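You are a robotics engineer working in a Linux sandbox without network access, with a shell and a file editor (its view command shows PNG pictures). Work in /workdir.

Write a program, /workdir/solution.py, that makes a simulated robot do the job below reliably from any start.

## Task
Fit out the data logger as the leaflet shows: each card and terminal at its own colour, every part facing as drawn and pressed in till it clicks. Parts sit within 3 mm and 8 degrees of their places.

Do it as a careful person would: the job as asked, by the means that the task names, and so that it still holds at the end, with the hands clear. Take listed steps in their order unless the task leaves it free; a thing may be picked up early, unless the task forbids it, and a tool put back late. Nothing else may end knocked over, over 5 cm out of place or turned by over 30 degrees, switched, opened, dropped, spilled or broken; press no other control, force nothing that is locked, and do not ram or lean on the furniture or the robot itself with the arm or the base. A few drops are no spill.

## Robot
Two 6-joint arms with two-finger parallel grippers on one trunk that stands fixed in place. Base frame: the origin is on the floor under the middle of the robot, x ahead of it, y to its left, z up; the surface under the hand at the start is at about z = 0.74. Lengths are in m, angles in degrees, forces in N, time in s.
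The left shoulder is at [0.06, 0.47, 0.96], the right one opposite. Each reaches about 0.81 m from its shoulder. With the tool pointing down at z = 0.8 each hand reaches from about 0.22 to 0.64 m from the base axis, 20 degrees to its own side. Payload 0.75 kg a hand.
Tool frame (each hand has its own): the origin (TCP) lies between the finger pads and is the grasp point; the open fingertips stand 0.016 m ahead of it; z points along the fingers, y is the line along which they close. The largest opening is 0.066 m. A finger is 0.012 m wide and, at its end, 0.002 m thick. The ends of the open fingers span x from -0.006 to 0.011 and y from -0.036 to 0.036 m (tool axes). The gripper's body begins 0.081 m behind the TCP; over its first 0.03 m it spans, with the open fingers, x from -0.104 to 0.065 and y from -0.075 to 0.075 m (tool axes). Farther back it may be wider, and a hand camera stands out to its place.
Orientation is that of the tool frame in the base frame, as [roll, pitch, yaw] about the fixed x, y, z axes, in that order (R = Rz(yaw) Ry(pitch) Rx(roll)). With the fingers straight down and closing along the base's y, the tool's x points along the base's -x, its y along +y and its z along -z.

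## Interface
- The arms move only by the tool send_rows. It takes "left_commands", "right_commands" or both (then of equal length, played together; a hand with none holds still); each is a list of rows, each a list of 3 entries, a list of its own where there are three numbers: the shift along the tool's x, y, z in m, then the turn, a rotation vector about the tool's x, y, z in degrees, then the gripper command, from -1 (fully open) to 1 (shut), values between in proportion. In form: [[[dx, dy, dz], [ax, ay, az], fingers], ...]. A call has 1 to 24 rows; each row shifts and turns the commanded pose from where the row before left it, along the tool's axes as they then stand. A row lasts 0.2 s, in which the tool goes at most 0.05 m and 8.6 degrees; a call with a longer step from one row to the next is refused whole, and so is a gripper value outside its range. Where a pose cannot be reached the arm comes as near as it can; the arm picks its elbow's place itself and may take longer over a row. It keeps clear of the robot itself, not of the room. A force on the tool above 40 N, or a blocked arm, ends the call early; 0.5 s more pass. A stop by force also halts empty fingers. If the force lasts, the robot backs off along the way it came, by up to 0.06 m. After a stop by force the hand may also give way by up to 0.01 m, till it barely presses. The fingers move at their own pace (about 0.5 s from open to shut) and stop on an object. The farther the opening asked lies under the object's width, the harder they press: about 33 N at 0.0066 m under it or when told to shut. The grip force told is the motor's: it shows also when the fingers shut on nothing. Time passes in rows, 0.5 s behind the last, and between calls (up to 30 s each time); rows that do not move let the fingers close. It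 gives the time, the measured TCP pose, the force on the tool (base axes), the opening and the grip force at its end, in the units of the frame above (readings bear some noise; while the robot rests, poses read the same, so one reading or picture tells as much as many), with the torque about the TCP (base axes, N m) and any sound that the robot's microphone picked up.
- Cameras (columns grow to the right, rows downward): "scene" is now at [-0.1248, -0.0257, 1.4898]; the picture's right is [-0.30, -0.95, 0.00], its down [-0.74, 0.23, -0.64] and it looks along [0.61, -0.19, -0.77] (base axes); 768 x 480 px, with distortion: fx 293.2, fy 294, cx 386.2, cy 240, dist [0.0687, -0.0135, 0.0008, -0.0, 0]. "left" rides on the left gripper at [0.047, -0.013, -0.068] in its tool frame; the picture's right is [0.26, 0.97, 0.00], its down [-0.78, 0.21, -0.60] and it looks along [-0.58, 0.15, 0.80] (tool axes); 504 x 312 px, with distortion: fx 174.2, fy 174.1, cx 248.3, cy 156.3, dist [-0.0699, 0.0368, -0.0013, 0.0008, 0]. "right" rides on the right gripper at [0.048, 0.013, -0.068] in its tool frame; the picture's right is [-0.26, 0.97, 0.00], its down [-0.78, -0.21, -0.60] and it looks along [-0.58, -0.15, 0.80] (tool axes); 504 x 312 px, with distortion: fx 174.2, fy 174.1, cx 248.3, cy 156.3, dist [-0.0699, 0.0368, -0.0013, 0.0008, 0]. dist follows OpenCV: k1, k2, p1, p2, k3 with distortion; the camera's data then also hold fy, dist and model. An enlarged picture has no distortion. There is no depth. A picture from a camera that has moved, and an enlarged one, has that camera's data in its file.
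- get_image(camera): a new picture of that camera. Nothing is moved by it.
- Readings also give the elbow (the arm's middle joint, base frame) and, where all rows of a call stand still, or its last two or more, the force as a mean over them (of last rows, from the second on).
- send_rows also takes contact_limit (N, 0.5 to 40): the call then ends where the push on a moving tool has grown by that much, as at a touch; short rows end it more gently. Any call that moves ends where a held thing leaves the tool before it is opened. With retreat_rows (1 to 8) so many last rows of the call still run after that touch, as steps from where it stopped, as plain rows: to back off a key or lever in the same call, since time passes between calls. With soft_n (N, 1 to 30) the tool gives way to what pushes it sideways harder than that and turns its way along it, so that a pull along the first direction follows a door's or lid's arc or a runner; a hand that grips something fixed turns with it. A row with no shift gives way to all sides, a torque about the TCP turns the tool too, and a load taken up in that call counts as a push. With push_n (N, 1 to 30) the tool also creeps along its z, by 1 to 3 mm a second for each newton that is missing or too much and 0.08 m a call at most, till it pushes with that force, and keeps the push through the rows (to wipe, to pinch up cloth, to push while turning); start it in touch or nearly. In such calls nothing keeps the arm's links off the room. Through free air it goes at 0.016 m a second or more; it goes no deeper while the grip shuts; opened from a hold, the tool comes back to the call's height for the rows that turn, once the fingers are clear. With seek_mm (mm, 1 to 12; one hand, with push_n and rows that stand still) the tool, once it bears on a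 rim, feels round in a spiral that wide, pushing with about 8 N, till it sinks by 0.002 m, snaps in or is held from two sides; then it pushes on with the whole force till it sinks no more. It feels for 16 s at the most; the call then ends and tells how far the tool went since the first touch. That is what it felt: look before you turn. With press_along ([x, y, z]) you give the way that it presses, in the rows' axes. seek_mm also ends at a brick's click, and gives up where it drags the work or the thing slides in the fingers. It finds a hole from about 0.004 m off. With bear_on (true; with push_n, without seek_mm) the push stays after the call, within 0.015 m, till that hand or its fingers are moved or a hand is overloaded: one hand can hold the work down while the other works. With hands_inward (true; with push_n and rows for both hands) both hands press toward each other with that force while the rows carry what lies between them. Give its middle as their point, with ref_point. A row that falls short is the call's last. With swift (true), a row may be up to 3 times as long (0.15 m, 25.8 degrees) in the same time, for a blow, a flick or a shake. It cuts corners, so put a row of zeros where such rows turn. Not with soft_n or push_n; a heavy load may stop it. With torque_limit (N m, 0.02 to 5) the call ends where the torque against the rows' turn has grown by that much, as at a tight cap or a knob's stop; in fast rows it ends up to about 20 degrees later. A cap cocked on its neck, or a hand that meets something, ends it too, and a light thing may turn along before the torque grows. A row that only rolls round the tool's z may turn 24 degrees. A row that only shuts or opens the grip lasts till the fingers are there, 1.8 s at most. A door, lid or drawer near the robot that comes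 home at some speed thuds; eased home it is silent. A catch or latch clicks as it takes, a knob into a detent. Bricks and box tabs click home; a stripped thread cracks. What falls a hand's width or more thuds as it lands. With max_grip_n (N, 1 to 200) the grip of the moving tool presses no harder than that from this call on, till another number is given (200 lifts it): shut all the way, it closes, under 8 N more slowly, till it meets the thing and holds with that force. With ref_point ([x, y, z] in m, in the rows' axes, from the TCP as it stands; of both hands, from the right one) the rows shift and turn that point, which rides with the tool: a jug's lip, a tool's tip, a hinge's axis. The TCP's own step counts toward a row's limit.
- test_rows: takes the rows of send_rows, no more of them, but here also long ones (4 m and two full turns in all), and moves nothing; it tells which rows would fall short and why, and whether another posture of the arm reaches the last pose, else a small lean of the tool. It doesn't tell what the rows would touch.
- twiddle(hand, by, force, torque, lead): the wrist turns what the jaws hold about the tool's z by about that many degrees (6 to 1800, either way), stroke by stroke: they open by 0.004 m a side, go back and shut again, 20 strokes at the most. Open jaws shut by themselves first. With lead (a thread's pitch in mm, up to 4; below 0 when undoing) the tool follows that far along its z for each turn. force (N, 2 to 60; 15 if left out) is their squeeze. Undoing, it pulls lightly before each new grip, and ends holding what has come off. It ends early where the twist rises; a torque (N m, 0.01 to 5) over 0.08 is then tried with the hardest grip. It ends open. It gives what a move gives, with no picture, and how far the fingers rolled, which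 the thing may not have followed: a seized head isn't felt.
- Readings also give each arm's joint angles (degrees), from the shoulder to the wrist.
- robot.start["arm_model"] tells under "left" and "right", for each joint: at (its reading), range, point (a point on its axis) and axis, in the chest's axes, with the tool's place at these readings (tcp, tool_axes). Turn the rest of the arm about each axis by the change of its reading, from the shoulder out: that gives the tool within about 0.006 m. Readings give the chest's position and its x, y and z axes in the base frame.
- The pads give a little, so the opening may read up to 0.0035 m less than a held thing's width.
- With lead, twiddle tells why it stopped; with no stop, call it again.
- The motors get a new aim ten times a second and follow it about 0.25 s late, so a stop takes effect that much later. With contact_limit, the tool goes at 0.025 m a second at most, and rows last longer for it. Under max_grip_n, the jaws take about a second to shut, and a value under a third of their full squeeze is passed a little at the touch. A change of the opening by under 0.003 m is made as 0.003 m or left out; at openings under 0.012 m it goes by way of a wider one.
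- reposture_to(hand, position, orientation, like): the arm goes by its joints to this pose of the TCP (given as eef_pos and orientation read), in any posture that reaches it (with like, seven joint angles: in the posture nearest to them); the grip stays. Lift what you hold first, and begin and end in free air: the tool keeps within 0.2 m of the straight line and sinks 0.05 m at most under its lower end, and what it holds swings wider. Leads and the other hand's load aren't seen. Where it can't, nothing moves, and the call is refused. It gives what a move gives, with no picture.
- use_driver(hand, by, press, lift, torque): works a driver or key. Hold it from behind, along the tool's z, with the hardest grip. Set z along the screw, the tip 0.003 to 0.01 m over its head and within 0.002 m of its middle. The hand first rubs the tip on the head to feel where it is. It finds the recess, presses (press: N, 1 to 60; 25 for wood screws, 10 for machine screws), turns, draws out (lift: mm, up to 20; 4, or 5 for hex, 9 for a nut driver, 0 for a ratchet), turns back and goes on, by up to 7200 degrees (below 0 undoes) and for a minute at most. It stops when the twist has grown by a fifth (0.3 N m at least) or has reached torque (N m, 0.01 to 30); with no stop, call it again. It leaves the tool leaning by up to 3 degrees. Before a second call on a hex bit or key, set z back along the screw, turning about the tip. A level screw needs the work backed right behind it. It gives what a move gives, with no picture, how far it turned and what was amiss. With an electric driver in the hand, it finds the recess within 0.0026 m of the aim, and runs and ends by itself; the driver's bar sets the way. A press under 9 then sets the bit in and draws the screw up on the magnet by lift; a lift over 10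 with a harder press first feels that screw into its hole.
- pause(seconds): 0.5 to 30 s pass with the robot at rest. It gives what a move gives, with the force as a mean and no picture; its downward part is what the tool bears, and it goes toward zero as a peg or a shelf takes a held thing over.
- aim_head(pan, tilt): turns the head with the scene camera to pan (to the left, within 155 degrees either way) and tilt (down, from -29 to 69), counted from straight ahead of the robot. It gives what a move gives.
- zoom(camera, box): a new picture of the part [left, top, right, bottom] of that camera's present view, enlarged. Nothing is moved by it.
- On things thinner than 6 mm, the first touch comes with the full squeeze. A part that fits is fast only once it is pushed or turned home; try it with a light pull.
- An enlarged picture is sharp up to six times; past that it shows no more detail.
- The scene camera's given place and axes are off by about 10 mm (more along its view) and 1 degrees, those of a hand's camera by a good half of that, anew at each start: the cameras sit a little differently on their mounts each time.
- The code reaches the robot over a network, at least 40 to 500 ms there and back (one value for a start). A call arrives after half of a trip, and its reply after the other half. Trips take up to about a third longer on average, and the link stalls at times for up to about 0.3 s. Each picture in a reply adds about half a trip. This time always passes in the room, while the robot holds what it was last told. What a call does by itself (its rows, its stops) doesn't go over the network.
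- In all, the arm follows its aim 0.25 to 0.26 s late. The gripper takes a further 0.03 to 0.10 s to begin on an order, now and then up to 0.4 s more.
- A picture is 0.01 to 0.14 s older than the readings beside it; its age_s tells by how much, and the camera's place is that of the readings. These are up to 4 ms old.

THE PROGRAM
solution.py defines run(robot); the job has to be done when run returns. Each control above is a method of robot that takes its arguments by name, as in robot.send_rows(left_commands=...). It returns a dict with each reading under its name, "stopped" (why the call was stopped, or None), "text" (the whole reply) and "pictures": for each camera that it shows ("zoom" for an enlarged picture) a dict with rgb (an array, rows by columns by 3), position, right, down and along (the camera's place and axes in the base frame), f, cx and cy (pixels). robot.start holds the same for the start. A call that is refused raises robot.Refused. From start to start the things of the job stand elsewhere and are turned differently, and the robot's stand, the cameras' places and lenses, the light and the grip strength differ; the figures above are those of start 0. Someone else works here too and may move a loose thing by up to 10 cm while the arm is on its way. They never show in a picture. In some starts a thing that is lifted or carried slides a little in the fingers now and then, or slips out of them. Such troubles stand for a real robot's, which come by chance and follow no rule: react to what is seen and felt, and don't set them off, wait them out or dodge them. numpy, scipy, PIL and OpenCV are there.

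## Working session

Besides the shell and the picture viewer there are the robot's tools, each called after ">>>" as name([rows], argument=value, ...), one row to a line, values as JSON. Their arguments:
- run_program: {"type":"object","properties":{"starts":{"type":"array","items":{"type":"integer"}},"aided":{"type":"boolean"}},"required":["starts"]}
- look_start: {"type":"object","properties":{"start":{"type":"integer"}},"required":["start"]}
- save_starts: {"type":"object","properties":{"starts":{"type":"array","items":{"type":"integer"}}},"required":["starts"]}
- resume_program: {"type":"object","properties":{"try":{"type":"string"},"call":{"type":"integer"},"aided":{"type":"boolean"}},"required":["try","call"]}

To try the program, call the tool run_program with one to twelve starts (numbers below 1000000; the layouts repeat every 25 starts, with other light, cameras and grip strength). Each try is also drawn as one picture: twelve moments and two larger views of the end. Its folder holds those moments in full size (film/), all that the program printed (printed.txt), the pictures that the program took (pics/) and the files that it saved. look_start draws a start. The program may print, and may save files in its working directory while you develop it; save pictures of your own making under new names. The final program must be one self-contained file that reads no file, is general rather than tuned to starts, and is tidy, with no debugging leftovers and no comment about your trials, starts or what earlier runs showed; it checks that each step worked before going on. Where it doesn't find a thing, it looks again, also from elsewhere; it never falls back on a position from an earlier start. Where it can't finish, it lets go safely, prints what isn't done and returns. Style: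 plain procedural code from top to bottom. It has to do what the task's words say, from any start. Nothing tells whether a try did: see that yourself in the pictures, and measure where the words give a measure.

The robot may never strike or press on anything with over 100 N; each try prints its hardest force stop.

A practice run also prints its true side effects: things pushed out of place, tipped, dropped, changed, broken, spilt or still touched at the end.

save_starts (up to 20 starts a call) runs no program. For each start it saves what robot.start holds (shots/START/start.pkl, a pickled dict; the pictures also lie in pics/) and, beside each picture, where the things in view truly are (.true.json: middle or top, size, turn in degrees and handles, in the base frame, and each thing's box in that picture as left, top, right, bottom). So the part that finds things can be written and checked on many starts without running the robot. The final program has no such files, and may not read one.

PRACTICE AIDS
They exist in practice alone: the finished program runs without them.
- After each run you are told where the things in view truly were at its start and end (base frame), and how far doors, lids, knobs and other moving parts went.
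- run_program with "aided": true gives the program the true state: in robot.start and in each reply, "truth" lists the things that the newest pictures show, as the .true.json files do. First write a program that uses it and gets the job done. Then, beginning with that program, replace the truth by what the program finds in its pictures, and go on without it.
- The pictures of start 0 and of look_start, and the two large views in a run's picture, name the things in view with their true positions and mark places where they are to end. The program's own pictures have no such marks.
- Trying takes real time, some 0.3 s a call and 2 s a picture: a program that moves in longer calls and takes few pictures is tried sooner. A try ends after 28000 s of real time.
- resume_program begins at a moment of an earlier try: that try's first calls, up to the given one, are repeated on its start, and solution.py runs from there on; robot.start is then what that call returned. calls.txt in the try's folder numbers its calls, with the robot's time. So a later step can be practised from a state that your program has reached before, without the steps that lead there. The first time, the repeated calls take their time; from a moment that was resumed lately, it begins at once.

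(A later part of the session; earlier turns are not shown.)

```bash
cd /workdir && sed -n 521,1060p solution.py
```

```text
    return np.r_[np.radians(np.cross(axes, levers)).T, axes.T]


def solve_joints(hand, T):
    """The joint angles that put an ideal arm's tool at T; where that is too far, the arm is stretched."""
    s = SIDE[hand]
    d = T[..., :3, 3] - 199.7 * T[..., :3, 2] - [60, 470 * s, 960]
    upper, offset = np.hypot(60, 300), np.arctan2(60, 300)
    cosine = ((d ** 2).sum(-1) - upper ** 2 - 300 ** 2) / (600 * upper)
    bend = np.arccos(cosine.clip(-1, 1))
    lift = np.arctan2(np.hypot(d[..., 0], d[..., 1]), d[..., 2])
    lift = lift - np.arctan2(300 * np.sin(bend), upper + 300 * np.cos(bend))
    heading = np.arctan2(d[..., 1], d[..., 0])
    R = spin(1, -np.degrees(lift + bend)) @ spin(2, -np.degrees(heading)) @ T
    return np.degrees(np.stack([-s * heading, lift - offset, bend + offset, -s * np.arctan2(R[..., 1, 2], R[..., 0, 2]),
                                np.arccos(R[..., 2, 2].clip(-1, 1)), -s * np.arctan2(R[..., 2, 1], -R[..., 2, 0])], -1))


def tool_at(hand, q):
    """Where the tool truly is when the joints read q, by what the hand's camera has shown of the arm's errors."""
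    error = ARMS[hand]['error']
    return shift(*error[6:]) @ frames(hand, q + error[:6])[6]


def joints_for(hand, T):
    """What the joints read when the tool truly is at T."""
    error = ARMS[hand]['error']
    q = solve_joints(hand, shift(*-error[6:]) @ T) - error[:6]
    return (q + 180) % 360 - 180


def tool_now(hand):
    return tool_at(hand, ARMS[hand]['q'])


def tool_doubt(hand):
    """How the tool's true pose hangs on the arm's errors, and how uncertain it therefore is."""
    J = np.c_[jacobian(hand), np.eye(6)[:, :3]]
    return J, J @ ARMS[hand]['doubt'] @ J.T + doubt([0.3, 0.3, 0.3, 0.1, 0.1, 0.1])


def leaning(heading, lean, flip=0):
    """The tool pointing down and leaning toward the heading; with a flip of 180 its camera is on the upper side."""
    return spin(2, heading) @ spin(1, 180 - np.asarray(lean, float)) @ spin(2, flip)


def note_reply(reply):
    """Takes in the readings. The farther an arm has gone, the less its known errors hold."""
    drift = np.diag(np.square([0.02, 0.03, 0.04, 0.07, 0.06, 0.07, 0.1, 0.1, 0.1]))
    for hand, arm in ARMS.items():
        turn = Rotation.from_euler('xyz', reply[hand + '_orientation'], degrees=True).as_matrix()
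        T = pose(turn, np.array(reply[hand + '_eef_pos']) * 1000)
        q = solve_joints(hand, T)
        way = min(np.abs(q - arm.get('q', q)).max(), 40.0)
        arm.update(read=T, q=q, width=reply[hand + '_gripper_width'] * 1000, force=np.array(reply[hand + '_force']))
        if np.trace(tool_doubt(hand)[1][:3, :3]) < 36:
            arm['doubt'] = arm['doubt'] + drift * way
    WORLD['clicks'] += 'snap' in str(reply.get('heard'))
    return reply


def slack_for(hand, q, step, slack=0.0):
    """How far the command must lead the joints at q for that step. The shoulder sticks the more the more it lifts."""
    F = frames(hand, q)
    lifting = max(norm((F[4] - F[0])[:2, 3]) - 270, 0) / 385
    return np.clip(slack + 8 * step, -STICTION - [0, lifting, 0, 0, 0, 0], STICTION)


def jump(robot, hand, q):
    """Goes by the joints to q, which also makes the commanded pose known; or by rows. Tells whether it got there.

    A stretched arm is raised slowly, since the shoulder's friction would read as a large force."""
    arm = ARMS[hand]
    slack = slack_for(hand, q, q - arm['q'])
    if max(q[2], arm['q'][2]) < 54 and q[1] < arm['q'][1] - 3 and not arm['adrift']:
        if not send(robot, hand, [q + SAG + slack], 10):
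            return False
    T = frames(hand, np.maximum(q + SAG + slack, LOW + 4))[6]
    angles = Rotation.from_matrix(T[:3, :3]).as_euler('xyz', degrees=True)
    try:
        reply = note_reply(robot.reposture_to(hand=hand, position=(T[:3, 3] / 1000).tolist(),
                                              orientation=angles.tolist(), like=np.insert(q, 2, 0).tolist()))
    except robot.Refused:
        arm['slack'] = slack
        return not arm['adrift'] and send(robot, hand, [q + SAG + slack], 25)
    arm.update(aim=T, slack=slack, adrift=bool(reply['stopped']) or np.abs(q - arm['q'])[:3].max() > 4)
    return not arm['adrift']


def anchor(robot, hand):
    """After a stop, which leaves the commanded pose unknown, commands the arm to stay where it is."""
    arm = ARMS[hand]
    if arm['adrift'] and not jump(robot, hand, arm['q']):
        arm.update(aim=arm['read'], adrift=False)


def between(hand, a, b, pace):
    """Joint angles from a to b, a left out, so close that the tool goes less than pace and 7.5 degrees at a time."""
    T = frames(hand, np.linspace(a, b, 21))[6]
    D = inv(T[:-1]) @ T[1:]
    count = 20 * max(norm(D[:, :3, 3], axis=1).max() / pace, norm(turn_of(D), axis=1).max() / 7.5)
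    return np.linspace(a, b, int(count) + 2)[1:]


def send(robot, hand, commands, pace=6.0, hold=1):
    """Commands the joints through these angles, by rows in whole tenths of a mm. Tells whether the arm kept up."""
    arm, rows = ARMS[hand], []
    for q in commands:
        for T in frames(hand, between(hand, solve_joints(hand, arm['aim']), np.maximum(q, LOW + 4), pace))[6]:
            step = inv(arm['aim']) @ T
            step[:3, 3] = step[:3, 3].round(1)
            rows.append([(step[:3, 3] / 1000).tolist(), turn_of(step).tolist(), arm['grip']])
            arm['aim'] = arm['aim'] @ step
    rows += [[[0, 0, 0], [0, 0, 0], arm['grip']]] * hold
    for k in range(0, len(rows), 24):
        reply = note_reply(robot.send_rows(**{hand + '_commands': rows[k:k + 24]}))
        if reply['stopped']:
            break
    arm['adrift'] = bool(reply['stopped']) or np.abs(solve_joints(hand, arm['aim']) - arm['q'])[:3].max() > 6
    return not arm['adrift']


def glide(robot, hand, height):
    """Takes the tool straight up through free air, as far as the arm can follow."""
    anchor(robot, hand)
    arm, commands = ARMS[hand], []
    last = arm['q']
    for z in np.arange(5, height + 1, 5):
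        q = joints_for(hand, shift(z=z) @ tool_now(hand))
        if np.abs(q - last).max() > 30 or (q < LOW + 6).any() or (q > HIGH + 10).any():
            break
        arm['slack'] = slack_for(hand, q, q - last, arm['slack'])
        commands.append(q + SAG + arm['slack'])
        last = q
    send(robot, hand, commands, 8)


def steer(robot, hand, T, points, wiggle=0.0):
    """One small step that takes the points, which ride with the tool, toward their places at T.

    Shoulder and elbow stick when they turn back, so the other joints stand in for them where they can. On the way the
    tool rolls to and fro by wiggle."""
    anchor(robot, hand)
    arm, now, middle = ARMS[hand], tool_now(hand), np.mean(points, 0)
    x = np.r_[apply(T, middle) - apply(now, middle), turn_of(T @ inv(now))] * [0.6, 0.6, 1, 0.6, 0.6, 0.6]
    fineness = 1 / np.array([0.3, 0.3, 0.6] + [18 / max(norm(points - middle, axis=1).max(), 30)] * 3)
    A, b = jacobian(hand, middle) * fineness[:, None], x * fineness
    command, options = solve_joints(hand, arm['aim']), []
    arm['slack'][1] = min(arm['slack'][1], (command - arm['q'] - SAG)[1] + 0.3)
    for free in ([1, 1, 1, 1, 1, 1], [1, 0, 1, 1, 1, 1], [1, 1, 0, 1, 1, 1], [1, 0, 0, 1, 1, 1]):
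        step = np.linalg.solve((A * free).T @ (A * free) + 0.2 * np.eye(6), (A * free).T @ b)
        options.append((((A @ step - b) ** 2).sum() + 5 * (step[1] < 0) + 5 * (step[2] * arm['slack'][2] < 0), step))
    step = min(options, key=first_of)[1]
    step = step / max(np.abs(step).max() / 4, 1)
    before, arm['slack'] = arm['slack'], slack_for(hand, arm['q'], step, arm['slack'])
    share = np.linspace(0, 1, 9 if wiggle else 2)[1:, None]
    rolls = np.sin(2 * np.pi * share) * [0, 0, 0, 0, 0, wiggle]
    return send(robot, hand, command + share * (step + arm['slack'] - before) + rolls)


def gap_to(hand, T, points):
    """How far the points, which ride with the tool, are off their plumb lines at T, and how high the lowest is."""
    gaps = apply(tool_now(hand), points) - apply(T, points)
    return norm(gaps[:, :2], axis=1).max(), gaps[:, 2].min()


def bearing(hand):
    """Whether something pushes the tool up with more than the joints' friction would feign."""
    return ARMS[hand]['force'][2] > 4.5


def sink(robot, hand, T, points, pace):
    """Lowers the points, which ride with the tool, to their places at T or till it bears. Gives the height left."""
    behind, allowed = 0.0, 0.7
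    for _ in range(50):
        off, high = gap_to(hand, T, points)
        off = max(off, norm(turn_of(T @ inv(tool_now(hand)))) - 0.6)
        if high < -1.5 or max(off, high) < allowed or behind > (1.5 if bearing(hand) else 10):
            break
        step = np.clip(high - off, 0.3, pace) * (high > -0.5)
        if not steer(robot, hand, shift(z=high - step) @ T, points):
            break
        gone = high - gap_to(hand, T, points)[1]
        behind = 0.0 if gone > max(step / 2, 0.5) else behind + step - gone
        allowed += 0.07 * (high < 2)
    return gap_to(hand, T, points)[1]


def feel(robot, hand, T, points, wiggle):
    """Lowers the points to their places at T. Where they bear on a rim, it leads them round in a widening spiral."""
    touches = 0
    for _ in range(25):
        high = gap_to(hand, T, points)[1]
        touches += bearing(hand)
        if high < 0.5 or touches > 12:
            break
        aside = circle(0, 0, 0, np.clip(touches / 4 - 0.5, 0, 2))[3 * touches % 16]
        if not steer(robot, hand, shift(*aside[:2], high - (0.2 if bearing(hand) else 1.8)) @ T, points, wiggle):
            break


def relax(robot, hand):
    """Takes the load off the joints, so that the tool stays where it is when it lets go."""
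    anchor(robot, hand)
    arm = ARMS[hand]
    arm['slack'] = np.zeros(6)
    send(robot, hand, [arm['q'] + SAG])


def slide(robot, hand, way, limit, point, shake=0.0, slant=(0, 0)):
    """Moves the tool up or down its plumb line by way, or till something clicks or withstands a force of limit.

    A command beyond an obstacle would push the soft arm aside. So where the tool is held up, each joint is wound up
    for its share of a push at the point, along that line or by slant aside of it, while a smaller force circles round
    to shake the part free. Tells whether it went all the way."""
    anchor(robot, hand)
    arm, start, clicks, up = ARMS[hand], tool_now(hand), WORLD['clicks'], np.sign(way)
    arm['slack'] = slack_for(hand, arm['q'], joints_for(hand, shift(z=3 * up) @ start) - arm['q'])
    round_about = np.r_[circle(0, 0, 0, 1)[::2], [[1, 0, 0], [0, 0, 0]]]
    gone, moved_by, effort = 0.0, 2.0 * (up > 0), 0.0
    for _ in range(45):
        if gone > abs(way) - 1 or effort > limit or WORLD['clicks'] > clicks or norm(arm['force']) > 34:
            break
        step = np.clip(moved_by + 1, 0.5, min(3, abs(way) - gone))
        forces = effort * unit(np.r_[slant, up])[None]
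        if shake and moved_by < 1 and effort < 22:
            forces = forces + min(shake * effort, 4) * round_about
        q = joints_for(hand, shift(z=up * (gone + step)) @ start) + SAG + arm['slack']
        if not send(robot, hand, q + np.degrees(forces @ jacobian(hand, point)[:3]) / 1000 / STIFFNESS):
            break
        moved_by = up * (apply(tool_now(hand), point) - apply(start, point))[2] - gone
        gone += moved_by
        effort = max(effort + min(3 - 1.3 * moved_by, 3.5), 0)
    relax(robot, hand)
    return gone > abs(way) - 1


def tow(robot, hand, way):
    """Takes the tool, which bears on something, that way along the table. The soft arm has to be led well beyond."""
    arm, start = ARMS[hand], tool_now(hand)
    lead = solve_joints(hand, arm['aim']) - arm['q']
    for ahead in np.arange(20, norm(way) + 41, 10):
        kept_up = send(robot, hand, [joints_for(hand, shift(*ahead * unit(way) - [0, 0, 2]) @ start) + lead], 4)
        if not kept_up or (tool_now(hand) - start)[:3, 3] @ unit(way) > norm(way) - 5:
            break
    relax(robot, hand)


def set_fingers(robot, hand, opening):
    """Opens the fingers to that width, or shuts them with 0. Gives the width that they have come to."""
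    anchor(robot, hand)
    ARMS[hand]['grip'] = float(np.clip(1 - opening / 33, -1, 1))
    send(robot, hand, [], hold=4)
    return ARMS[hand]['width']


def finger_shapes(width):
    """The fingers, each a wedge on a thick root, so far as they hide things from their hand's camera."""
    wedge, root = ((-27, 19, 4, 28, -40), (-3.3, 8.3, -0.5, 2.6, 16.7)), ((-28, 34, 7, 26, -60), (-27, 26, 6, 26, -42))
    return [loft(*[ring(x0, x1, *sorted([s * (width / 2 + inner), s * (width / 2 + outer)]), z)
                   for x0, x1, inner, outer, z in piece]) for piece in (wedge, root) for s in (-1, 1)]


def finger_outline(width):
    """The fingers' edges as their own hand's camera sees them."""
    edge = np.array([[13.7, 15.5, -15], [7.5, 1.76, 16], [7.5, 0, 16], [-2.3, 0, 16], [-18.8, 4.5, -30]])
    return [line(((edge + [0, width / 2, 0]) * [1, s, 1])[::s], (1, 0, 0)) for s in (-1, 1)]


# ---------------------------------------------------------------- looking

LENSES = {}
GREYS = {}


def zoom(robot, camera, T, point, times):
    """An enlarged picture round the point, from the camera that is at T."""
    lens = LENSES[camera]
    Q = apply(inv(T), point)
    xy = Q[:2] / max(Q[2], 1e-3)
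    r2 = min(xy @ xy, 2.0)
    middle = xy * (1 + lens['dist'][0] * r2 + lens['dist'][1] * r2 ** 2) * lens['f'] + [lens['cx'], lens['cy']]
    size = np.array(lens['rgb'].shape[1::-1])
    half = size / times / 2
    middle = np.clip(middle, half, size - half)
    window = np.r_[middle - half, middle + half].round().astype(int).tolist()
    return robot.zoom(camera=camera, box=window)['pictures']['zoom']


def hand_view(robot, hand, point, times):
    """A view of the point from the hand's camera, placed where that camera is believed to be."""
    arm = ARMS[hand]
    picture = zoom(robot, hand, tool_now(hand) @ arm['mount'], point, times)
    return make_view(hand, picture, tool_now(hand) @ arm['mount'], moved(finger_shapes(arm['width']), tool_now(hand)))


def fit_mount(view, width):
    """Where the view was truly taken from, by the dark outline of the open fingers; after the score of that fit."""
    outline, eye, results = finger_outline(width), view['T'][:3, 3], []
    P, _, normal = edge_points(outline, np.eye(4), view, 8)
    shifts = np.mgrid[-20:21:2, -20:21:2, -20:21:2].reshape(3, -1).T
    uv, grey = project(view, P + shifts[:, None]), view['tone'].mean(2)
    for brighter in (0.5, 0.8, 1.2):
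        dark = cv2.GaussianBlur(np.minimum(grey, np.percentile(grey, 15) + brighter), (0, 0), 2.5)
        best = shifts[(sample(dark, uv - 5 * normal) - sample(dark, uv + 5 * normal)).mean(1).argmax()]
        x, score, _ = fit(outline, np.eye(4), [view], doubt([8] * 3 + [0.4] * 3), eye, np.r_[best, 0, 0, 0], (16, 8, 4))
        results.append((score, inv(nudged(np.eye(4), x, eye)) @ view['T']))
    return max(results, key=first_of)


def find_mount(robot, hand):
    """Finds where the hand's camera really sits. If the fingers do not stand out, it tries another background."""
    arm, results = ARMS[hand], []
    for roll in (0, -60, 60):
        jump(robot, hand, joints_for(hand, shift(310, 480 * SIDE[hand], 1030) @ leaning(0, 0, roll)))
        view = hand_view(robot, hand, apply(tool_now(hand), (2, 0, 5)), 1.7)
        results.append(fit_mount(dict(view, T=arm['mount'], cover=[]), arm['width']))
        if results[-1][0] > 0.85:
            break
    arm['mount'] = max(results, key=first_of)[1]


def scene_view(robot, point, times):
    picture = zoom(robot, 'scene', WORLD['scene'] @ WORLD['head'], point, times)
    return make_view('scene', picture, WORLD['scene'] @ camera_pose(picture))


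def note_grey(view):
    """Notes the tint in which the view's camera shows the grey jig."""
    P = apply(WORLD['chassis'], np.mgrid[-120:105:8, -290:290:8, 1:2].reshape(3, -1).T)
    uv = project(view, P[~hidden(P, view['T'][:3, 3], moved(standing_shapes(), WORLD['chassis']) + view['cover'])])
    if inside(view, uv).sum() > 50:
        GREYS[view['camera']] = np.median(sample(tint_of(view['rgb']), uv[None, inside(view, uv)])[0], 0)


def find_chassis(robot):
    """Finds the chassis with the scene camera, and that camera's error from the chassis' standing level."""
    shapes = FIXTURE + [s for y in RACK for s in moved(PARTS[0]['shapes'], shift(y=y))]
    for pan, tilt in ((-3, 48), (-20, 45), (15, 45)):
        robot.aim_head(pan=pan, tilt=tilt)
        WORLD['head'] = camera_pose(robot.get_image(camera='scene')['pictures']['scene'])
        T = shift(540, 0, TABLE + JIG) @ shift(y=700 * np.tan(np.radians(pan)))
        view = scene_view(robot, T[:3, 3], 2.0)
        T = locate(shapes, T, [view], doubt([45, 70, 8, 1, 1, 6]), T[:3, 3], 25000)['T']
        views = [scene_view(robot, apply(T, (0, y, 20)), 4.5) for y in (-110, 140)]
        found = locate(shapes, T, views, doubt([5, 5, 5, 1, 1, 1]), T[:3, 3])
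        if found['score'] > 0.4:
            T, eye = found['T'], WORLD['head'][:3, 3]
            tilted = Rotation.align_vectors([[0, 0, 1]], [T[:3, 2]])[0].as_rotvec(degrees=True)
            level = nudged(np.eye(4), np.r_[0, 0, 0, 0.7 * tilted], eye)
            middle = apply(level, T[:3, 3])
            WORLD['chassis'] = shift(middle[0], middle[1], TABLE + JIG) @ spin(2, turn_of(T)[2])
            WORLD['scene'] = WORLD['chassis'] @ inv(T)
            note_grey(dict(view, T=WORLD['scene'] @ view['T']))
            return True
    return False


def track_chassis(robot):
    """Looks whether the jig, which stands loose, has been pushed aside, and takes along what is on it."""
    before = WORLD['chassis']
    middle = before[:3, 3]
    view = dict(scene_view(robot, middle + [0, 20, 20], 4), cover=loose_shapes())
    found = dict(T=before, score=0.0)
    for way, turn, count in ((4, 1, 3000), (35, 5, 25000), (4, 1, 3000)):
        if found['score'] < 0.45:
            spread = doubt([way, way, 0.1, 0.03, 0.03, turn])
            found = locate(standing_shapes(), found['T'], [view], spread, middle, count)
    x = np.r_[(found['T'] - before)[:2, 3], 0, 0, 0, turn_of(found['T'] @ inv(before))[2]]
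    if found['score'] > 0.35 and norm(x * [1, 1, 0, 0, 0, 3]) > 1.5:
        WORLD['chassis'] = nudged(before, x, middle)
        for part in PARTS:
            if part['T'] is not None and (np.abs(apply(inv(before), middle_of(part))[:2] + [8, 0]) < [120, 300]).all():
                part['T'] = nudged(part['T'], x, middle)
        for arm in ARMS.values():
            arm['doubt'][6:, 6:] += np.outer(x[:3], x[:3]) / max(norm(x[:3]) / 5, 1) ** 2


def take_bearings(robot, hand, point, but=None):
    """Corrects what is known of the arm's errors by where its camera sees the fixture round the point."""
    arm, view = ARMS[hand], hand_view(robot, hand, point, 1.6)
    cover = loose_shapes(but)
    if arm['held']:
        cover += moved(arm['held']['shapes'], tool_now(hand) @ arm['hold'])
    shapes, covered = standing_shapes(but), dict(view, cover=view['cover'] + cover)
    if len(edge_points(shapes, WORLD['chassis'], covered)[0]) < 250:
        return False
    known = arm['doubt']
    for pushed in (0, 8):
        arm['doubt'] = known + np.diag([0, 0, 0, 0, 0, 0, 1, 1, 0.1]) * pushed ** 2
        J, spread = tool_doubt(hand)
        found = locate(shapes, WORLD['chassis'], [covered], spread, tool_now(hand)[:3, 3],
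                       20000 if np.trace(spread) > 120 else 3000)
        if found['score'] > 0.35:
            break
    else:
        arm['doubt'] = known
        return False
    if (np.abs(apply(inv(WORLD['chassis']), point)[:2]) < [68, 100]).all():  # the chassis has play in its jig
        shapes = [s for s in shapes if (np.abs(s['corners'][:, :2]) < [69, 101]).all()]
        x, _, H = fit(shapes, WORLD['chassis'], [covered], spread, tool_now(hand)[:3, 3], found['x'])
        found.update(T=nudged(WORLD['chassis'], x, tool_now(hand)[:3, 3]), H=H)
    if hand not in GREYS:
        note_grey(dict(view, T=WORLD['chassis'] @ inv(found['T']) @ view['T']))
    true = WORLD['chassis'] @ inv(found['T']) @ tool_now(hand)
    gain = arm['doubt'] @ J.T @ inv(J @ arm['doubt'] @ J.T)
    for _ in range(3):
        now = tool_now(hand)
        arm['error'] = arm['error'] + gain @ np.r_[true[:3, 3] - now[:3, 3], turn_of(true @ inv(now))]
    learnt = J @ arm['doubt'] @ J.T - inv(found['H']) * 4 - doubt([0.3] * 3 + [0.15] * 3)
    arm['doubt'] = arm['doubt'] - gain @ learnt @ gain.T
    return True


def part_view(robot, camera, part, T):
    """A close view of the part at T, with the other things that may be in the way."""
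    if camera == 'scene':
        view = scene_view(robot, middle_of(part, T), 6)
    else:
        eye = tool_now(camera) @ ARMS[camera]['mount']
        rays = unit(apply(inv(eye) @ T, part['corners']))
        middle = unit(rays.min(0) + rays.max(0))
        times = np.clip(0.75 * middle[2] ** 2 / (norm(rays - middle, axis=1).max() + 0.05), 1.2, 4)
        view = hand_view(robot, camera, apply(eye, 100 * middle), times)
    others = moved(standing_shapes(part) + PRINT, WORLD['chassis']) + loose_shapes(part)
    _, uv, normal = edge_points(others, np.eye(4), view, 1.5)
    return dict(view, cover=view['cover'] + others[1:], known=cKDTree(np.c_[uv, 2 * doubled(normal)]))


def see_held(robot, hand):
    """Finds how the part sits in the fingers, between which it may have slid and swung. Tells whether it was seen.

    A pose farther from the last one has to fit clearly better."""
    arm = ARMS[hand]
    part, view = arm['held'], part_view(robot, hand, arm['held'], tool_now(hand) @ arm['hold'])
    tool = tool_now(hand)
    found, narrow = dict(score=0.0, merit=0.0), doubt([1, 0.3, 1, 0.5, 2, 0.5], tool)
    for play in (0.2, 1, 3):
        spread = doubt(np.minimum(play, [9, 1, 9, 1, 9, 1]) * [1.5, 0.6, 1.5, 1.5, 3, 1.5], tool)
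        trial = locate(part['shapes'], tool @ arm['hold'], [view], spread, apply(tool, TIP), int(2500 * play))
        for _ in range(3):
            if norm(trial['x']) > 1.5:
                again = locate(part['shapes'], trial['T'], [view], narrow, apply(tool, TIP), 800)
                trial = again if again['score'] > trial['score'] - 0.01 else dict(trial, x=np.zeros(6))
        trial['merit'] = trial['score'] - 0.009 * max(apart(trial['T'], tool @ arm['hold']) - 4, 0)
        found = trial if trial['merit'] > found['merit'] + 0.03 else found
        if found['score'] > 0.6 and play >= 1:
            break
    if found['score'] > 0.4:
        arm['hold'] = inv(tool) @ found['T']
    return found['score'] > 0.4


# ---------------------------------------------------------------- finding loose parts

def likeness(view, part):
    """For each pixel of the view, how well it has the part's colour."""
    shown = tint_of(view['rgb']) - GREYS[view['camera']]
    off = np.min([norm(shown - tint, axis=2) / (0.08 + 0.14 * norm(tint)) for tint in TINTS[part['name']]], 0)
    return np.exp(-0.5 * off ** 2).astype(np.float32)


def inner_pixels(part, T, view, outline):
    """Pixels on the part's coloured body that lie well off its edges. The retainer's sides mirror the table."""
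    corners = part['shapes'][0]['corners']
    points = RANDOM.uniform(corners.min(0) + 0.5, corners.max(0) - 0.5, (80, 3))
    if part is RETAINER:
        upright = np.abs(T[2, :3]).argmax()
        points[:, upright] = corners[(corners @ T[2, :3]).argmax(), upright]
    uv = project(view, apply(T, points))
    return uv[np.argsort(-norm(uv[:, None] - outline, axis=2).min(1))[:16]]


def explained(view, part):
    """Where a wide view shows the edges of known things, or something large that stands beside the jig."""
    chassis = WORLD['chassis']
    odd = (norm(tint_of(view['rgb']) - GREYS[view['camera']] - TINTS['table'], axis=2) > 0.2).astype(np.uint8)
    jig = project(view, apply(chassis, FIXTURE[0]['corners'])).clip(-9999, 9999)
    cv2.fillConvexPoly(odd, cv2.convexHull(jig.astype(np.int32)), 0)
    mask = cv2.dilate(cv2.morphologyEx(cv2.medianBlur(odd, 9), cv2.MORPH_OPEN, np.ones((45, 45))), np.ones((5, 5)))
    shapes = moved(standing_shapes(part) + PRINT, chassis) + loose_shapes(part)
    columns, rows = edge_points(shapes, np.eye(4), dict(view, cover=[]), 2)[1].round().astype(int).T
    mask[rows, columns] = 1
    return cv2.dilate(mask, np.ones((5, 5)))


def value_at(view, image, points):
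    """What the image, which matches the view, holds at each of the points; 0 outside it."""
    uv = project(view, points)
    seen = inside(view, uv, 10)
    columns, rows = (uv * seen[:, None]).astype(int).T
    return image[rows, columns] * seen


def tinted(view, part, points):
    """Which of the points the view shows near something of the part's colour."""
    return value_at(view, cv2.dilate(cv2.blur(likeness(view, part), (5, 5)), np.ones((21, 21))), points) > 0.4


def scan(part, view, lies):
    """Poses in which a wide view might show the part lying about in one of these ways, each with its merit."""
    flow = flow_of(tone_of(cv2.medianBlur(view['rgb'], 5)), 0.8 * view['grain'])
    like = likeness(view, part) * (1 - norm(flow, axis=2))
    if part['name'] not in SLOTS:
        flow *= 1 - explained(view, part)[..., None]
    flow = cv2.GaussianBlur(flow, (0, 0), 1.0)
    x, y = np.mgrid[-395:235:2, -430:400:2].reshape(2, -1)
    places = apply(WORLD['chassis'], np.c_[x, y, np.where((np.abs(x) < 68) & (np.abs(y) < 100), BOARD, -JIG / 2)])
    busy = value_at(view, cv2.blur(norm(flow, axis=2), (31, 31)), places + [0, 0, 8])
    places = places[tinted(view, part, places + [0, 0, 8]) & (busy > 0.08)]
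    cells = places // [100 if view['camera'] == 'scene' else 40]
    gap = max(3, np.ptp(part['corners'], axis=0).max() / 18)
    found = []
    for cell in np.unique(cells, axis=0):
        here = places[(cells == cell).all(1)]
        moves = (project(view, here) - project(view, here.mean(0)))[:, None]
        for T in shift(*here.mean(0)) @ lies:
            _, uv, normal = edge_points(part['rough'], T, dict(view, cover=[]), gap)
            if len(uv) > 10:
                merit = (sample(flow, moves + uv) * doubled(normal)).sum(2).mean(1)
                merit *= sample(like, moves + inner_pixels(part, T, view, uv)).mean(1)
                found.append((merit.max(), shift(*here[merit.argmax()] - here.mean(0)) @ T))
    return found


def middle_of(part, T=None):
    return apply(part['T'] if T is None else T, part['middle'])


def turned(part, T, turn):
    """The pose T turned about the part's middle, along the part's own axes."""
    return T @ shift(*part['middle']) @ turn @ shift(*-part['middle'])


def apart(A, B):
    """The angle between two poses."""
    return norm(turn_of(A @ inv(B)), axis=-1)


def rested(part, T, eye):
```

```bash
cd /workdir && sed -n 1061,1560p solution.py
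```

```text
    """The pose T moved along the line of sight to where the part rests on what is under it."""
    ground = cv2.erode(np.minimum(height_map(part, []), TABLE + JIG + BOARD), np.ones((3, 3)))
    points = apply(T, np.r_[part['corners'], (part['corners'] + part['middle']) / 2])
    steps = np.arange(25, -25, -0.5)[:, None] * unit(middle_of(part, T) - eye)
    gaps = np.sort(above(ground, points + steps[:, None]), axis=1)[:, :3].mean(1)
    return shift(*steps[np.argmax(gaps > 0)]) @ T if gaps.max() > 0 else T


def weigh_twins(part, T, view):
    """Adds what the view says of the part's look-alike poses at T to its votes, and gives the likeliest of them."""
    if len(part['twins']) == 1:
        return T
    poses = T @ part['twins']
    part['votes'] += [(P, evidence(part['holes'], P, view)) for P in poses]
    tally = np.array([sum(value for voted, value in part['votes'] if apart(voted, P) < 35) for P in poses])
    first, second = np.argsort(-tally, kind='stable')[:2]
    part.update(margin=tally[first] - tally[second], rival=poses[second])
    return poses[first]


def confirm(part, T, view):
    """How sure it is, by its edges and its colour, that a close view shows the part near T; and its pose there.

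    An empty socket looks much like its terminal lying on it."""
    turn, middle = min(7, 250 / np.ptp(part['corners'], axis=0).max()), middle_of(part, T)
    level = locate(part['rough'], T, [view], doubt([3, 3, 3, 0.7, 0.7, turn]), middle, 1500)['T']
    tilted = locate(part['rough'], level, [view], doubt([2, 2, 2, 8, 8, turn]), middle, 2500)['T']
    score, T = max((agreement(part['rough'], level, view), level),
                   (agreement(part['rough'], tilted, view) - 0.04, tilted), key=first_of)
    if score <= 0:
        return 0.0, T
    if len(part['twins']) > 1 and score > 0.3:
        twin = max(T @ part['twins'], key=lambda P: evidence(part['holes'], P, view))
        twin = locate(part['shapes'], twin, [view], doubt([1, 1, 1, 3, 3, 3]), middle, 500)['T']
        score, T = max((score, T), (agreement(part['shapes'], twin, view), twin), key=first_of)
    outline = edge_points(part['rough'], T, dict(view, cover=[]), 3)[1]
    like = sample(likeness(view, part), inner_pixels(part, T, view, outline)[None]).mean()
    near_home = norm(middle_of(part, T) - middle_of(part, WORLD['chassis'] @ part['homes'][0])) < 22
    on_socket = part['name'] in SOCKETS and near_home and seat_of(part, T) is None
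    return score * min(0.3 + 2 * like, 1) - 0.15 * on_socket, T


def seat_of(part, T):
    """The home or card place in which the part at T stands, fully or part way, if any."""
    places = WORLD['chassis'] @ np.array(part['homes'] + list(CARD_PLACES) * (part['name'] in SLOTS))
    offsets = (T - places)[:, :3, 3]
    near = (norm(offsets[:, :2], axis=1) < 7) & (offsets[:, 2] > -6) & (offsets[:, 2] < part['depth'] + 5)
    near &= apart(places, T) < 14
    return places[near.argmax()] if near.any() else None


def candidates(part, views, lies):
    """The few different poses that the wide views suggest most. Those near the part's last place count for more."""
    found = [pair for view in views for pair in scan(part, view, lies)]
    if part['T'] is not None:
        last = middle_of(part)
        found = [(merit * (1 + np.exp(-(norm(middle_of(part, T) - last) / 40) ** 2)), T) for merit, T in found]
    found, chosen = sorted(found, key=first_of, reverse=True), []
    for merit, T in found[:400]:
        close = [U for U in chosen if norm(middle_of(part, T) - middle_of(part, U)) < 20]
        if len(chosen) < 14 and merit > 0.4 * found[0][0] and len(close) < 6 \
                and all(apart(T @ part['twins'], U).min() > 25 for U in close):
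            chosen.append(T)
    return chosen


def best_of(robot, camera, part, guesses):
    """Looks closely at each guess. Gives the best score, with its pose and its view."""
    views, results = [], [(0.0, None, None)]
    for T in guesses:
        middle = middle_of(part, T)
        view = next((view for point, view in views if norm(point - middle) < (60 if camera == 'scene' else 20)), None)
        if view is None:
            if max(results, key=first_of)[0] > 0.62:
                continue
            view = part_view(robot, camera, part, T)
            views.append((middle, view))
        results.append((*confirm(part, T, view), view))
    return max(results, key=first_of)


def wide_views(robot):
    return [scene_view(robot, apply(WORLD['chassis'], (-65, y, 0)), 900 / LENSES['scene']['f']) for y in (-190, 170)]


def find(robot, part, views=None):
    """Finds the part: where it was last known, else in a card's place, else lying flat, else lying anyhow.

    It looks with the camera of the wide views, if such are given. Tells whether it found the part."""
    camera, size = views[0]['camera'] if views else 'scene', np.ptp(part['corners'], axis=0).max()
    best = best_of(robot, camera, part, [] if part['T'] is None else [part['T']])
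    for stage, enough in enumerate((0.52, 0.52, 0.56 * (norm(TINTS[part['name']]) > 0.2))):
        if best[0] >= enough or best[0] > 0.45 and seat_of(part, best[1]) is not None:
            break
        views = views or wide_views(robot)
        if stage == 0:
            places = WORLD['chassis'] @ CARD_PLACES[:8 * (part['name'] in SLOTS)]
            guesses = [T for view in views for T in places[tinted(view, part, apply(places, (-20, 0, 68)))]]
        elif stage == 1:
            period = 180 if len(part['twins']) > 1 or len(part['homes']) > 1 else 360
            turns = spin(2, np.arange(0, period, min(12, 400 / size)))
            guesses = candidates(part, views, np.concatenate([turns @ rest for rest in part['rests']]))
        else:
            lies = [spin(2, RANDOM.uniform(0, 360)) @ resting(part['shapes'], part['middle'], up)
                    for up in RANDOM.normal(size=(1000, 3))]
            guesses = candidates(part, views, np.array(lies))
        score, T, view = best_of(robot, camera, part, guesses)
        rolls = [90, 60, -60, 30, -30, 15, -15] if part is RETAINER and score < 0.6 else [90]  # it may lean on an edge
        for turn in (spin(2, 180), *spin(1, rolls)):
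            if score > 0.3 and stage > 0:
                score, T = max((score, T), confirm(part, turned(part, T, turn), view), key=first_of)
        if score > best[0] + 0.03:
            best, part['votes'] = (score, T, view), []
    score, T, view = best
    if score < 0.4:
        part.update(T=None, lodged=False, votes=[])
        return False
    T = weigh_twins(part, T, view)
    part['lodged'] = seat_of(part, T) is not None
    part['T'] = T if part['lodged'] else rested(part, T, view['T'][:3, 3])
    return True


def see_loose(robot, hand, part):
    """Where the hand's camera shows the part, by that arm's reckoning; None if it isn't about where it was."""
    middle = middle_of(part)
    take_bearings(robot, hand, middle, part)
    view = part_view(robot, hand, part, part['T'])
    turn = min(4, 200 / np.ptp(part['corners'], axis=0).max())
    spread = doubt([2, 2, 2, 3, 3, turn]) + np.pad(tool_doubt(hand)[1][:3, :3], (0, 3))
    results = [locate(part['shapes'], part['T'], [view], spread, middle, 6000)]
    if len(part['twins']) > 1 and not part['lodged'] and (part['margin'] < 6 or results[0]['merit'] < 0.65):
        rolls = turned(part, part['T'], np.array([np.eye(4), spin(0, 90), spin(1, 90), spin(2, 90)]))
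        results += [locate(part['rough'], T, [view], spread, middle, 6000) for T in rolls]
    found = results[np.argmax([r['merit'] - 0.04 * (k > 1) for k, r in enumerate(results)])]
    if found['merit'] < 0.42 or agreement(part['rough'], found['T'], view) < 0.25:
        return None
    T = weigh_twins(part, found['T'], view)
    if len(part['twins']) > 1:
        T = locate(part['shapes'], T, [view], doubt([2, 2, 2, 2, 2, 2]), middle_of(part, T), 1500)['T']
    part['T'] = shift(*middle - middle_of(part, T)) @ T
    return T


# ---------------------------------------------------------------- planning

CELL = 2.0
CORNER = np.array([0.0, -900.0])
SLICES = np.array([16, 12, 8, 4, 0, -5, -10, -16, -23, -30, -37, -45, -52])
FINGER = np.array([(np.interp(z, [-52, -43, -35, 16], x), np.interp(z, [-52, -35, 16], y), z) for z in SLICES
                   for x in ([-28, -25, -20, -2.3], [2.6] * 4, [32, 28, 20, 7.5]) for y in ([6, 5, 0], [25, 24, 1.8])])
SKEWS = list(product((0, -15, 15, -28, 28, -42, 42), (0, -10, 10, -20, 20, -32, 32)))
BODY = np.array([(x, y, z) for x, z in ((-24, -111), (-24, -96), (-24, -81), (-8, -81), (8, -81), (24, -81), (24, -96),
                                        (24, -111)) for y in range(-75, 76, 15)]
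                + [(x, y, z) for x in range(-104, -39, 16) for y in (-24, -8, 8, 24) for z in (max(x - 50, -100), -135)]
                + [(x, y, z) for x, z in ((42, -74), (54, -66), (65, -84), (45, -110)) for y in (-20, 0, 20)], float)


def clutter():
    """The robot's own front, and where other things may stand: beside the jig and behind it, save where a part lies."""
    chassis = WORLD['chassis']
    x, y, _ = apply(inv(chassis), np.concatenate([s['corners'] for s in loose_shapes()] + [chassis[None, :3, 3]])).T
    right, leaflet = y[np.abs(x) < 115].min(initial=-360) - 25, min(y[x > 165].max(initial=-900) + 10, -100)
    zones = [box(-110, 100, -900, right, 0, 140), box(-110, 400, 480, 900, 0, 150), box(195, 400, leaflet, 900, 0, 280)]
    return moved(zones, chassis) + [box(0, 185, -900, 900, 0, 855)]


def height_map(but, extra):
    """How high the known things and the extra shapes stand at each place."""
    shapes = moved(standing_shapes(but), WORLD['chassis']) + loose_shapes(but) + extra
    heights = np.full((900, 480), TABLE, np.float32)
    for s in sorted(shapes, key=lambda s: s['corners'][:, 2].max()):
        outline = cv2.convexHull(((s['corners'][:, :2] - CORNER) / CELL * 16).astype(np.int32))
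        cv2.fillConvexPoly(heights, outline, float(s['corners'][:, 2].max()), shift=4)
    return heights


def height_maps(but=None):
    """How high things stand round each place: for the fingers, for the gripper's body and for the arm."""
    heights = height_map(but, clutter())
    return [cv2.dilate(heights, cv2.getStructuringElement(cv2.MORPH_ELLIPSE, (n, n))) for n in (3, 9, 35)]


def above(heights, P):
    cells = ((P[..., :2] - CORNER) / CELL + 0.5).astype(int)
    return P[..., 2] - heights[cells[..., 1].clip(0, 899), cells[..., 0].clip(0, 479)]


def room(maps, hand, q, opening):
    """How far the fingers, and how far the rest of the arm, are above what lies under them, for many postures."""
    tools = tool_at(hand, q)
    P = apply(tools, np.r_[FINGER, FINGER * [1, -1, 1]])
    P += np.repeat([0.5, -0.5], len(FINGER))[:, None] * (tools[:, :3, 1] * np.reshape(opening, (-1, 1)))[:, None]
    links = np.concatenate([apply(frames(hand, q)[3], [(0, 0, 0), (0, 0, -70), (0, 0, -140)]),
                            apply(tools, [(0, 0, -150)])], 1)
    body = np.minimum(above(maps[1], apply(tools, BODY)).min(1), above(maps[2], links).min(1) - 35)
    return above(maps[0], P).min(1), body


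def strain(maps, hand, tools, openings):
    """How awkward each tool pose is for the arm, coming straight down to it; inf where it won't do."""
    cost = np.full(len(tools), np.inf)
    index = np.flatnonzero(tools[:, 2, 2] < -0.3)
    q, high = joints_for(hand, tools[index]), joints_for(hand, shift(z=25) @ tools[index])
    good = (np.minimum(q, high) > LOW + [6, 6, 18, 8, 13, 8]) & (np.maximum(q, high) < HIGH - [8, 3, 8, 8, 8, 8])
    good = (good & (np.abs(q - high) < 60)).all(1)
    index, q = index[good], q[good]
    if len(index):
        openings = np.broadcast_to(openings, len(tools))[index]
        fingers, body = room(maps, hand, q, openings)
        fingers = np.minimum(fingers, room(maps, hand, q, np.maximum(openings - 10, 0))[0])
        lean = np.degrees(np.arccos(-tools[index, 2, 2].clip(-1, 1)))
        excess = np.array([lean / 50, (lean - 52) / 7, (q[:, 1] - 60) / 6, (62 - q[:, 2]) / 20, (46 - q[:, 2]) / 6,
                           (30 - q[:, 4]) / 20, (15 - body) / 12, (4 - fingers) / 5])
        cost[index] = np.where((fingers > 0.4) & (body > 3), (excess.clip(0) ** 2).sum(0), np.inf)
    return cost


def skewed(tools, skew):
    """The tool poses turned about their fingertips: by one angle round the plumb line and by another out of level."""
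    turns = Rotation.from_rotvec([0, 0, skew[0]] + skew[1] * np.cross(tools[..., :3, 1], [0, 0, 1]), degrees=True)
    tips = apply(tools, TIP)
    return pose(turns.as_matrix(), tips - turns.apply(tips) + [0, 0, abs(skew[1]) / 12]) @ tools


def spare_for(skew):
    """By how much the fingers open wider than the part."""
    return 12 + abs(skew[0]) / 2 + abs(skew[1]) / 6


def grip_costs(part, maps, T, spare, skew=(0, 0)):
    """For each hand and each grip, the cost of holding the part at T with the fingers opening by spare.

    The hand's camera sees too little of the part if it looks straight down or nearly level."""
    level = np.flatnonzero(np.abs(part['grips'][:, :3, 1] @ T[2, :3]) < 0.4)
    costs = np.full((2, len(part['grips'])), np.inf)
    for k, hand in enumerate(SIDE):
        if len(level):
            tools = skewed(T @ part['grips'][level], skew)
            sight = np.degrees(np.arccos(tools[:, 2, :3] @ unit(ARMS[hand]['mount'][:3, 3] - TIP)))
            costs[k, level] = strain(maps, hand, tools, np.minimum(part['widths'][level] + spare, 66))
            costs[k, level] += np.maximum((22 - sight) / 10, (sight - 60) / 14).clip(0) ** 2
    unsure = abs(skew[0]) / 6 + abs(skew[1]) / 6 + (part['widths'] * skew[1] / 290) ** 4
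    return (costs + part['costs'] / 2 + unsure).ravel()


def occupant(place, part):
    """The part, be it this one or another, that stands where this one would be at the place; or None."""
    return next((other for other in PARTS if other['T'] is not None
                 and norm(middle_of(other) - middle_of(part, place)) < 21), None)


def resting_places(part, maps):
    """Poses in which the part may be set down on the way, and what each adds to the cost."""
    places, is_card = [], part['name'] in SLOTS
    if is_card:
        places = [(T, 0) for T in WORLD['chassis'] @ CARD_PLACES if occupant(T, part) is None]
    for x, y in ((320, 0), (330, 60), (330, -60), (340, -150), (340, -250), (340, 150)):
        for rest in part['rests'][:1 if part is RETAINER else 3]:
            for T in shift(x, y, TABLE) @ spin(2, np.arange(0, 360, 30)) @ rest:
                P = apply(T, part['corners'])
                if (P[:, 2] - above(maps[2], P) < TABLE + 1).all():
                    places.append((T, 8 * is_card))
    return places


def spare_place(hand, origin):
    """Where the held part, which was taken from origin, is best set down if it won't go where it was meant to."""
    arm, maps = ARMS[hand], height_maps()
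    places, extras = map(np.array, zip((origin, 10), *resting_places(arm['held'], maps)))
    return places[(strain(maps, hand, places @ inv(arm['hold']), arm['width'] + 10) + extras / 2).argmin()]


def plan(part, shunned, early=False):
    """The first move of the best way home for the part: hand, grip, its skew and where to. Early, it stops on the way.

    A skewed grip reaches farther, since the closing fingers turn the part, but it is too unsure to go home with."""
    maps = height_maps(part)
    places = list(WORLD['chassis'] @ np.array(part['homes']))
    homes = len(places)
    skews = SKEWS[:1] if part['lodged'] else SKEWS
    start = np.array([grip_costs(part, maps, part['T'], spare_for(skew), skew) for skew in skews])
    for hand, grip in shunned:
        alike = np.abs(part['grips'] - part['grips'][grip])[:, :3, :3].max((1, 2)) < 0.3
        start[:, list(SIDE).index(hand) * len(alike) + np.flatnonzero(alike)] += 2
    onward = 1.5 * np.array([grip_costs(part, maps, T, 6) for T in places])
    if (occupant(places[0], part) or part) is not part:
        return None
    if early or (start[0] + onward).min() > 7:
        stops = resting_places(part, maps)
        places += [T for T, _ in stops]
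        costs = np.array([grip_costs(part, maps, T, 12) + extra / 2 for T, extra in stops]).reshape(-1, start.shape[1])
        left = np.full(len(costs), np.inf)
        for _ in range(3):
            left = 5 + (costs + np.r_[onward, costs + left[:, None]].min(0)).min(1)
        onward = np.r_[onward, costs + left[:, None]]
    total = onward + np.array([start[0] + (np.inf if early else 0)] * homes + [start.min(0)] * (len(places) - homes))
    place, choice = np.unravel_index(total.argmin(), total.shape)
    skew = skews[start[:, choice].argmin() if place >= homes else 0]
    if np.isinf(total.min()):
        return None
    side, grip = divmod(choice, len(part['grips']))
    return list(SIDE)[side], grip, skew, places[place]


def fingertips_at(maps, points, least_lean):
    """The cost, the hand and the tool's pose that best bring a corner of the shut fingertips to each of the points;
    and that corner, which the pose has at the origin."""
    tools = np.concatenate([leaning(np.arange(0, 360, 15), lean, flip)
                            for lean in range(least_lean, 61, 10) for flip in (0, 180)])
    tips = np.where(tools[:, 2, :1] < 0, [7.5, 0, 16], [-2.3, 0, 16])
    tools[:, :3, 3] = -np.einsum('nij,nj->ni', tools[:, :3, :3], tips)
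    costs = np.array([np.mean([strain(maps, hand, shift(*point) @ tools, 0) for point in points], 0) for hand in SIDE])
    side, k = np.unravel_index(costs.argmin(), costs.shape)
    return costs.min(), list(SIDE)[side], tools[k], tips[k]


def on_edge(bar):
    return abs(bar['T'][2, 2]) < 0.6


def drags(bar):
    """Where a fingertip can bear on the bar, the way it may go from there, and the poses that the bar passes through.

    Lying flat, the bar is towed by one end and trails behind: lengthwise by a hole, or crosswise toward the robot by
    its far edge, since the fingertip would slip off the top. On its narrow side, it is toppled."""
    T, middle, found = bar['T'], middle_of(bar), []
    for end in (-1, 1):
        heading = np.degrees(np.arctan2(end * T[1, 1], end * T[0, 1]))
        if on_edge(bar):
            for way in 20 * spin(2, [heading - 90, heading + 90])[:, :3, 0]:
                fallen = shift(*middle + 0.6 * way) @ spin(2, heading - 90) @ shift(z=-1)
                found.append((middle + 45 * end * T[:3, 1] + [0, 0, 7], way, fallen[None]))
            continue
        hole = middle + 66 * end * T[:3, 1] + 5 * np.sign(T[2, 2]) * T[:3, 2]
        for angle, length in product(range(-90, 91, 10), (50, 80, 110, 140)):
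            way, gone = spin(2, heading + angle)[:3, 0], np.linspace(0, length, 7)
            lag = 2 * np.degrees(np.arctan(np.tan(np.radians(angle) / 2) * np.exp(-gone / 100)))
            passed = pose(spin(2, heading + angle - lag - 90)[:, :3, :3], hole + np.outer(gone, way))
            hook = spin(2, heading)[:3, :3] @ [-14, -15 * np.sign(angle), 0] * (abs(angle) > 35)
            if way[0] < 0 or not hook.any():
                found.append((hole + hook, length * way, passed @ shift(0, -66, -10)))
    return found


def plan_drag(bar):
    """Where the bar lies out of the grips' reach, the drag that helps most: its point, its way, the bar's pose after
    it, and the hand with its tool's pose and fingertip. Else None."""
    maps = height_maps(bar)
    ground = cv2.erode(maps[0], np.ones((5, 5)))
    sole = np.c_[np.tile([-7, 7], 15), np.repeat(np.linspace(-73, 73, 15), 2), np.zeros(30)]
    best = min(grip_costs(bar, maps, bar['T'], spare_for(skew), skew).min() for skew in SKEWS[:5]), None
    for point, way, passed in drags(bar) if best[0] > 7 else []:
        gaps = above(ground, apply(passed, sole)).min(1)
        if gaps.min() > min(gaps[0], 0) - 3.5 and gaps[-1] > -4:
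            T = shift(z=-gaps[-1]) @ passed[-1]
            cost = min(20, *[grip_costs(bar, maps, T, spare_for(skew), skew).min() for skew in SKEWS[:5]])
            effort, *finger = fingertips_at(maps, point + [0, 0, 2] + [0 * way, way], 45 if on_edge(bar) else 30)
            effort += on_edge(bar) * max(way @ finger[1][:3, 2], 0)  # a finger that leans over the bar holds it up
            best = min(best, (cost + effort / 2 + norm(way) / 200, (point, way, T, *finger)), key=first_of)
    return best[1]


def plan_turn(bar):
    """How to turn the bar over: the hand, a grip near one end, and the bar's poses from standing on its other end
    down to lying on its other face. None if there is no room for that."""
    maps, best = height_maps(bar), (np.inf, None)
    start = grip_costs(bar, maps, bar['T'], spare_for(SKEWS[0]))
    up, along = np.sign(bar['T'][2, 2]), apply(bar['grips'], TIP)[:, 1]
    for (flat, _), end in product(resting_places(bar, maps), (-1, 1)):
        foot = shift(0, -73 * end, 5 + 5 * up)
        poses = turned(bar, flat, spin(1, 90 + 90 * up)) @ foot @ spin(0, -up * end * np.arange(72, -1, -6)) @ inv(foot)
        path = apply(poses, (0, 54 * end, 5))
        tools = shift(*path[-1] - path[0]) @ poses[0] @ bar['grips']
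        costs = start + grip_costs(bar, maps, poses[0], 12) + np.tile(np.where(abs(along - 54 * end) < 1, 0, np.inf), 2)
        costs += np.concatenate([strain(maps, hand, tools, 26) for hand in SIDE])
        side, grip = divmod(costs.argmin(), len(along))
        best = min(best, (costs.min(), (list(SIDE)[side], grip, poses)), key=first_of)
    return best[1]


def shortfall(maps, hand, route):
    """By how much the arm and what it holds come too near to things at worst, on a route of joint angles.

    Passing close beside a tall thing counts for a little."""
    arm = ARMS[hand]
    q = np.concatenate([route[:1]] + [between(hand, a, b, 8) for a, b in zip(route, route[1:])])
    tools, points = tool_at(hand, q), TIP[None]
    if arm['held']:
        points = apply(arm['hold'], np.linspace(arm['held']['middle'], arm['held']['corners'][::3], 4).reshape(-1, 3))
    near, far = (above(heights, apply(tools, points)).min(1) for heights in maps[1:])
    clear = np.array([np.min([*room(maps, hand, q, arm['width'])] + [near] * bool(arm['held']), 0), far])
    way = np.r_[0, np.cumsum(norm(np.diff(tools[:, :3, 3], axis=0), axis=1))]
    wanted = np.minimum([[35], [10]], np.minimum(clear[:, :1] + way / 3, clear[:, -1:] + (way[-1] - way) / 3) - 4)
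    return (wanted - clear).max(1).clip(0) @ [1, 0.1]


def route_to(hand, goal, least):
    """Joint angles that lead to the goal by way of two lifted postures; None if there is no room for any."""
    start, maps, routes = ARMS[hand]['q'], height_maps(ARMS[hand]['held']), []
    lifts = [(lift, bend * lift) for lift in (0, 5, 11, 20, 32) if lift >= least for bend in (0, 0.7)[:1 + (lift > 5)]]
    for pair in sorted(product(lifts, lifts), key=lambda pair: np.sum(np.multiply(pair, [1, 0.2]))):
        route = np.array([start, start, goal, goal])
        share = np.clip((route[1:3, 1] + 32) / (np.array(pair)[:, 0] + 1e-6), 0, 1)
        route[1:3, 1:3] += share[:, None] * pair * [-1, 1]
        routes.append((shortfall(maps, hand, route), route))
        if routes[-1][0] < 1:
            break
    short, route = min(routes, key=first_of)
    if short < 25:
        return [q for a, b in zip(route, route[1:])
                for q in np.linspace(a, b, int(np.ceil((np.abs(b - a) / [45, 45, 45, 90, 90, 120]).max())) + 1)[1:]]


def travel(robot, hand, T):
    """Takes the tool to T over whatever stands in the way, by a higher route if one fails. Tells if it is there."""
    goal = joints_for(hand, T)
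    if ((goal > LOW) & (goal < HIGH + 4)).all():
        for least in (0, 11, 20):
            anchor(robot, hand)
            route = route_to(hand, goal, least)
            if route is None:
                break
            if all(jump(robot, hand, q) for q in route):
                return True
    return False


def park(robot, hand):
    """Takes the arm out of the other's way and out of the scene camera's view."""
    for _ in range(3):
        if travel(robot, hand, shift(310, 480 * SIDE[hand], 1030) @ leaning(0, 0)):
            return
        glide(robot, hand, 50)


def vantage(robot, point, facings, distance=1.0):
    """Takes a hand's camera to where it sees the point, from along one of the facings if it can. Gives the hand."""
    tools = np.concatenate([leaning(np.arange(0, 360, 15), lean, flip) for lean in (0, 20, 40) for flip in (0, 180)])
    tools = shift(*point) @ tools @ shift(46 * distance, 0, -70 * distance)
    maps, options = height_maps(), []
    for hand, arm in ARMS.items():
        sight = unit((tools @ arm['mount'])[:, :3, 3] - point)
        costs = strain(maps, hand, shift(z=-20) @ tools, 66) + np.abs(joints_for(hand, tools)[:, 5]) / 150
        costs += 20 * np.maximum(0.6 - (sight @ np.transpose(facings)).max(1), 0)
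        options.append((costs.min(), hand, tools[costs.argmin()]))
    cost, hand, T = min(options, key=lambda option: option[0])
    set_fingers(robot, hand, 66)
    return hand if np.isfinite(cost) and travel(robot, hand, T) else None


# ---------------------------------------------------------------- the job

def wake(robot):
    """Clears the view, gauges the cameras and the arms, and finds everything. Tells whether that worked."""
    note_reply(robot.start)
    LENSES.update(robot.start['pictures'])
    for hand, arm in ARMS.items():
        arm['mount'] = inv(arm['read']) @ camera_pose(robot.start['pictures'][hand])
    for hand in SIDE:
        find_mount(robot, hand)
    if not find_chassis(robot):
        return False
    views = wide_views(robot)
    for part in sorted(PARTS, key=lambda part: -norm(TINTS[part['name']])):
        find(robot, part, views)
    for hand, s in SIDE.items():
        for y in (100, 160, 40):
            travel(robot, hand, shift(500, y * s, 940) @ leaning(-20 * s, 45, 180))
            if take_bearings(robot, hand, apply(WORLD['chassis'], (0, 50 * s, 20))):
                break
        else:
            return False
        park(robot, hand)
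    return True


def search(robot, part, closely):
    """Looks for the part with the scene camera; if that fails or is not trusted, also from the hands."""
    track_chassis(robot)
    if find(robot, part) and not closely:
        return True
    seen = part['T']
    spots = [(60, -100, 0), (60, 100, 0), (-60, 0, 0), (-60, -260, 0), (-60, 260, 0), (-220, -120, 0), (-220, 120, 0)]
    for point in ([] if seen is None else [middle_of(part)]) + list(apply(WORLD['chassis'], spots)):
        hand = vantage(robot, point, [(0, 0, 1)], 3.0)
        if hand is not None:
            take_bearings(robot, hand, point, part)
            found = find(robot, part, [hand_view(robot, hand, point, 1.7)])
            park(robot, hand)
            if found:
                return True
    part['T'] = seen
    return seen is not None


def inspect(robot, part):
    """Looks at the part from other sides till it is plain which way it faces. Tells whether it is still there."""
    for _ in range(4):
        if part['margin'] > 6:
```

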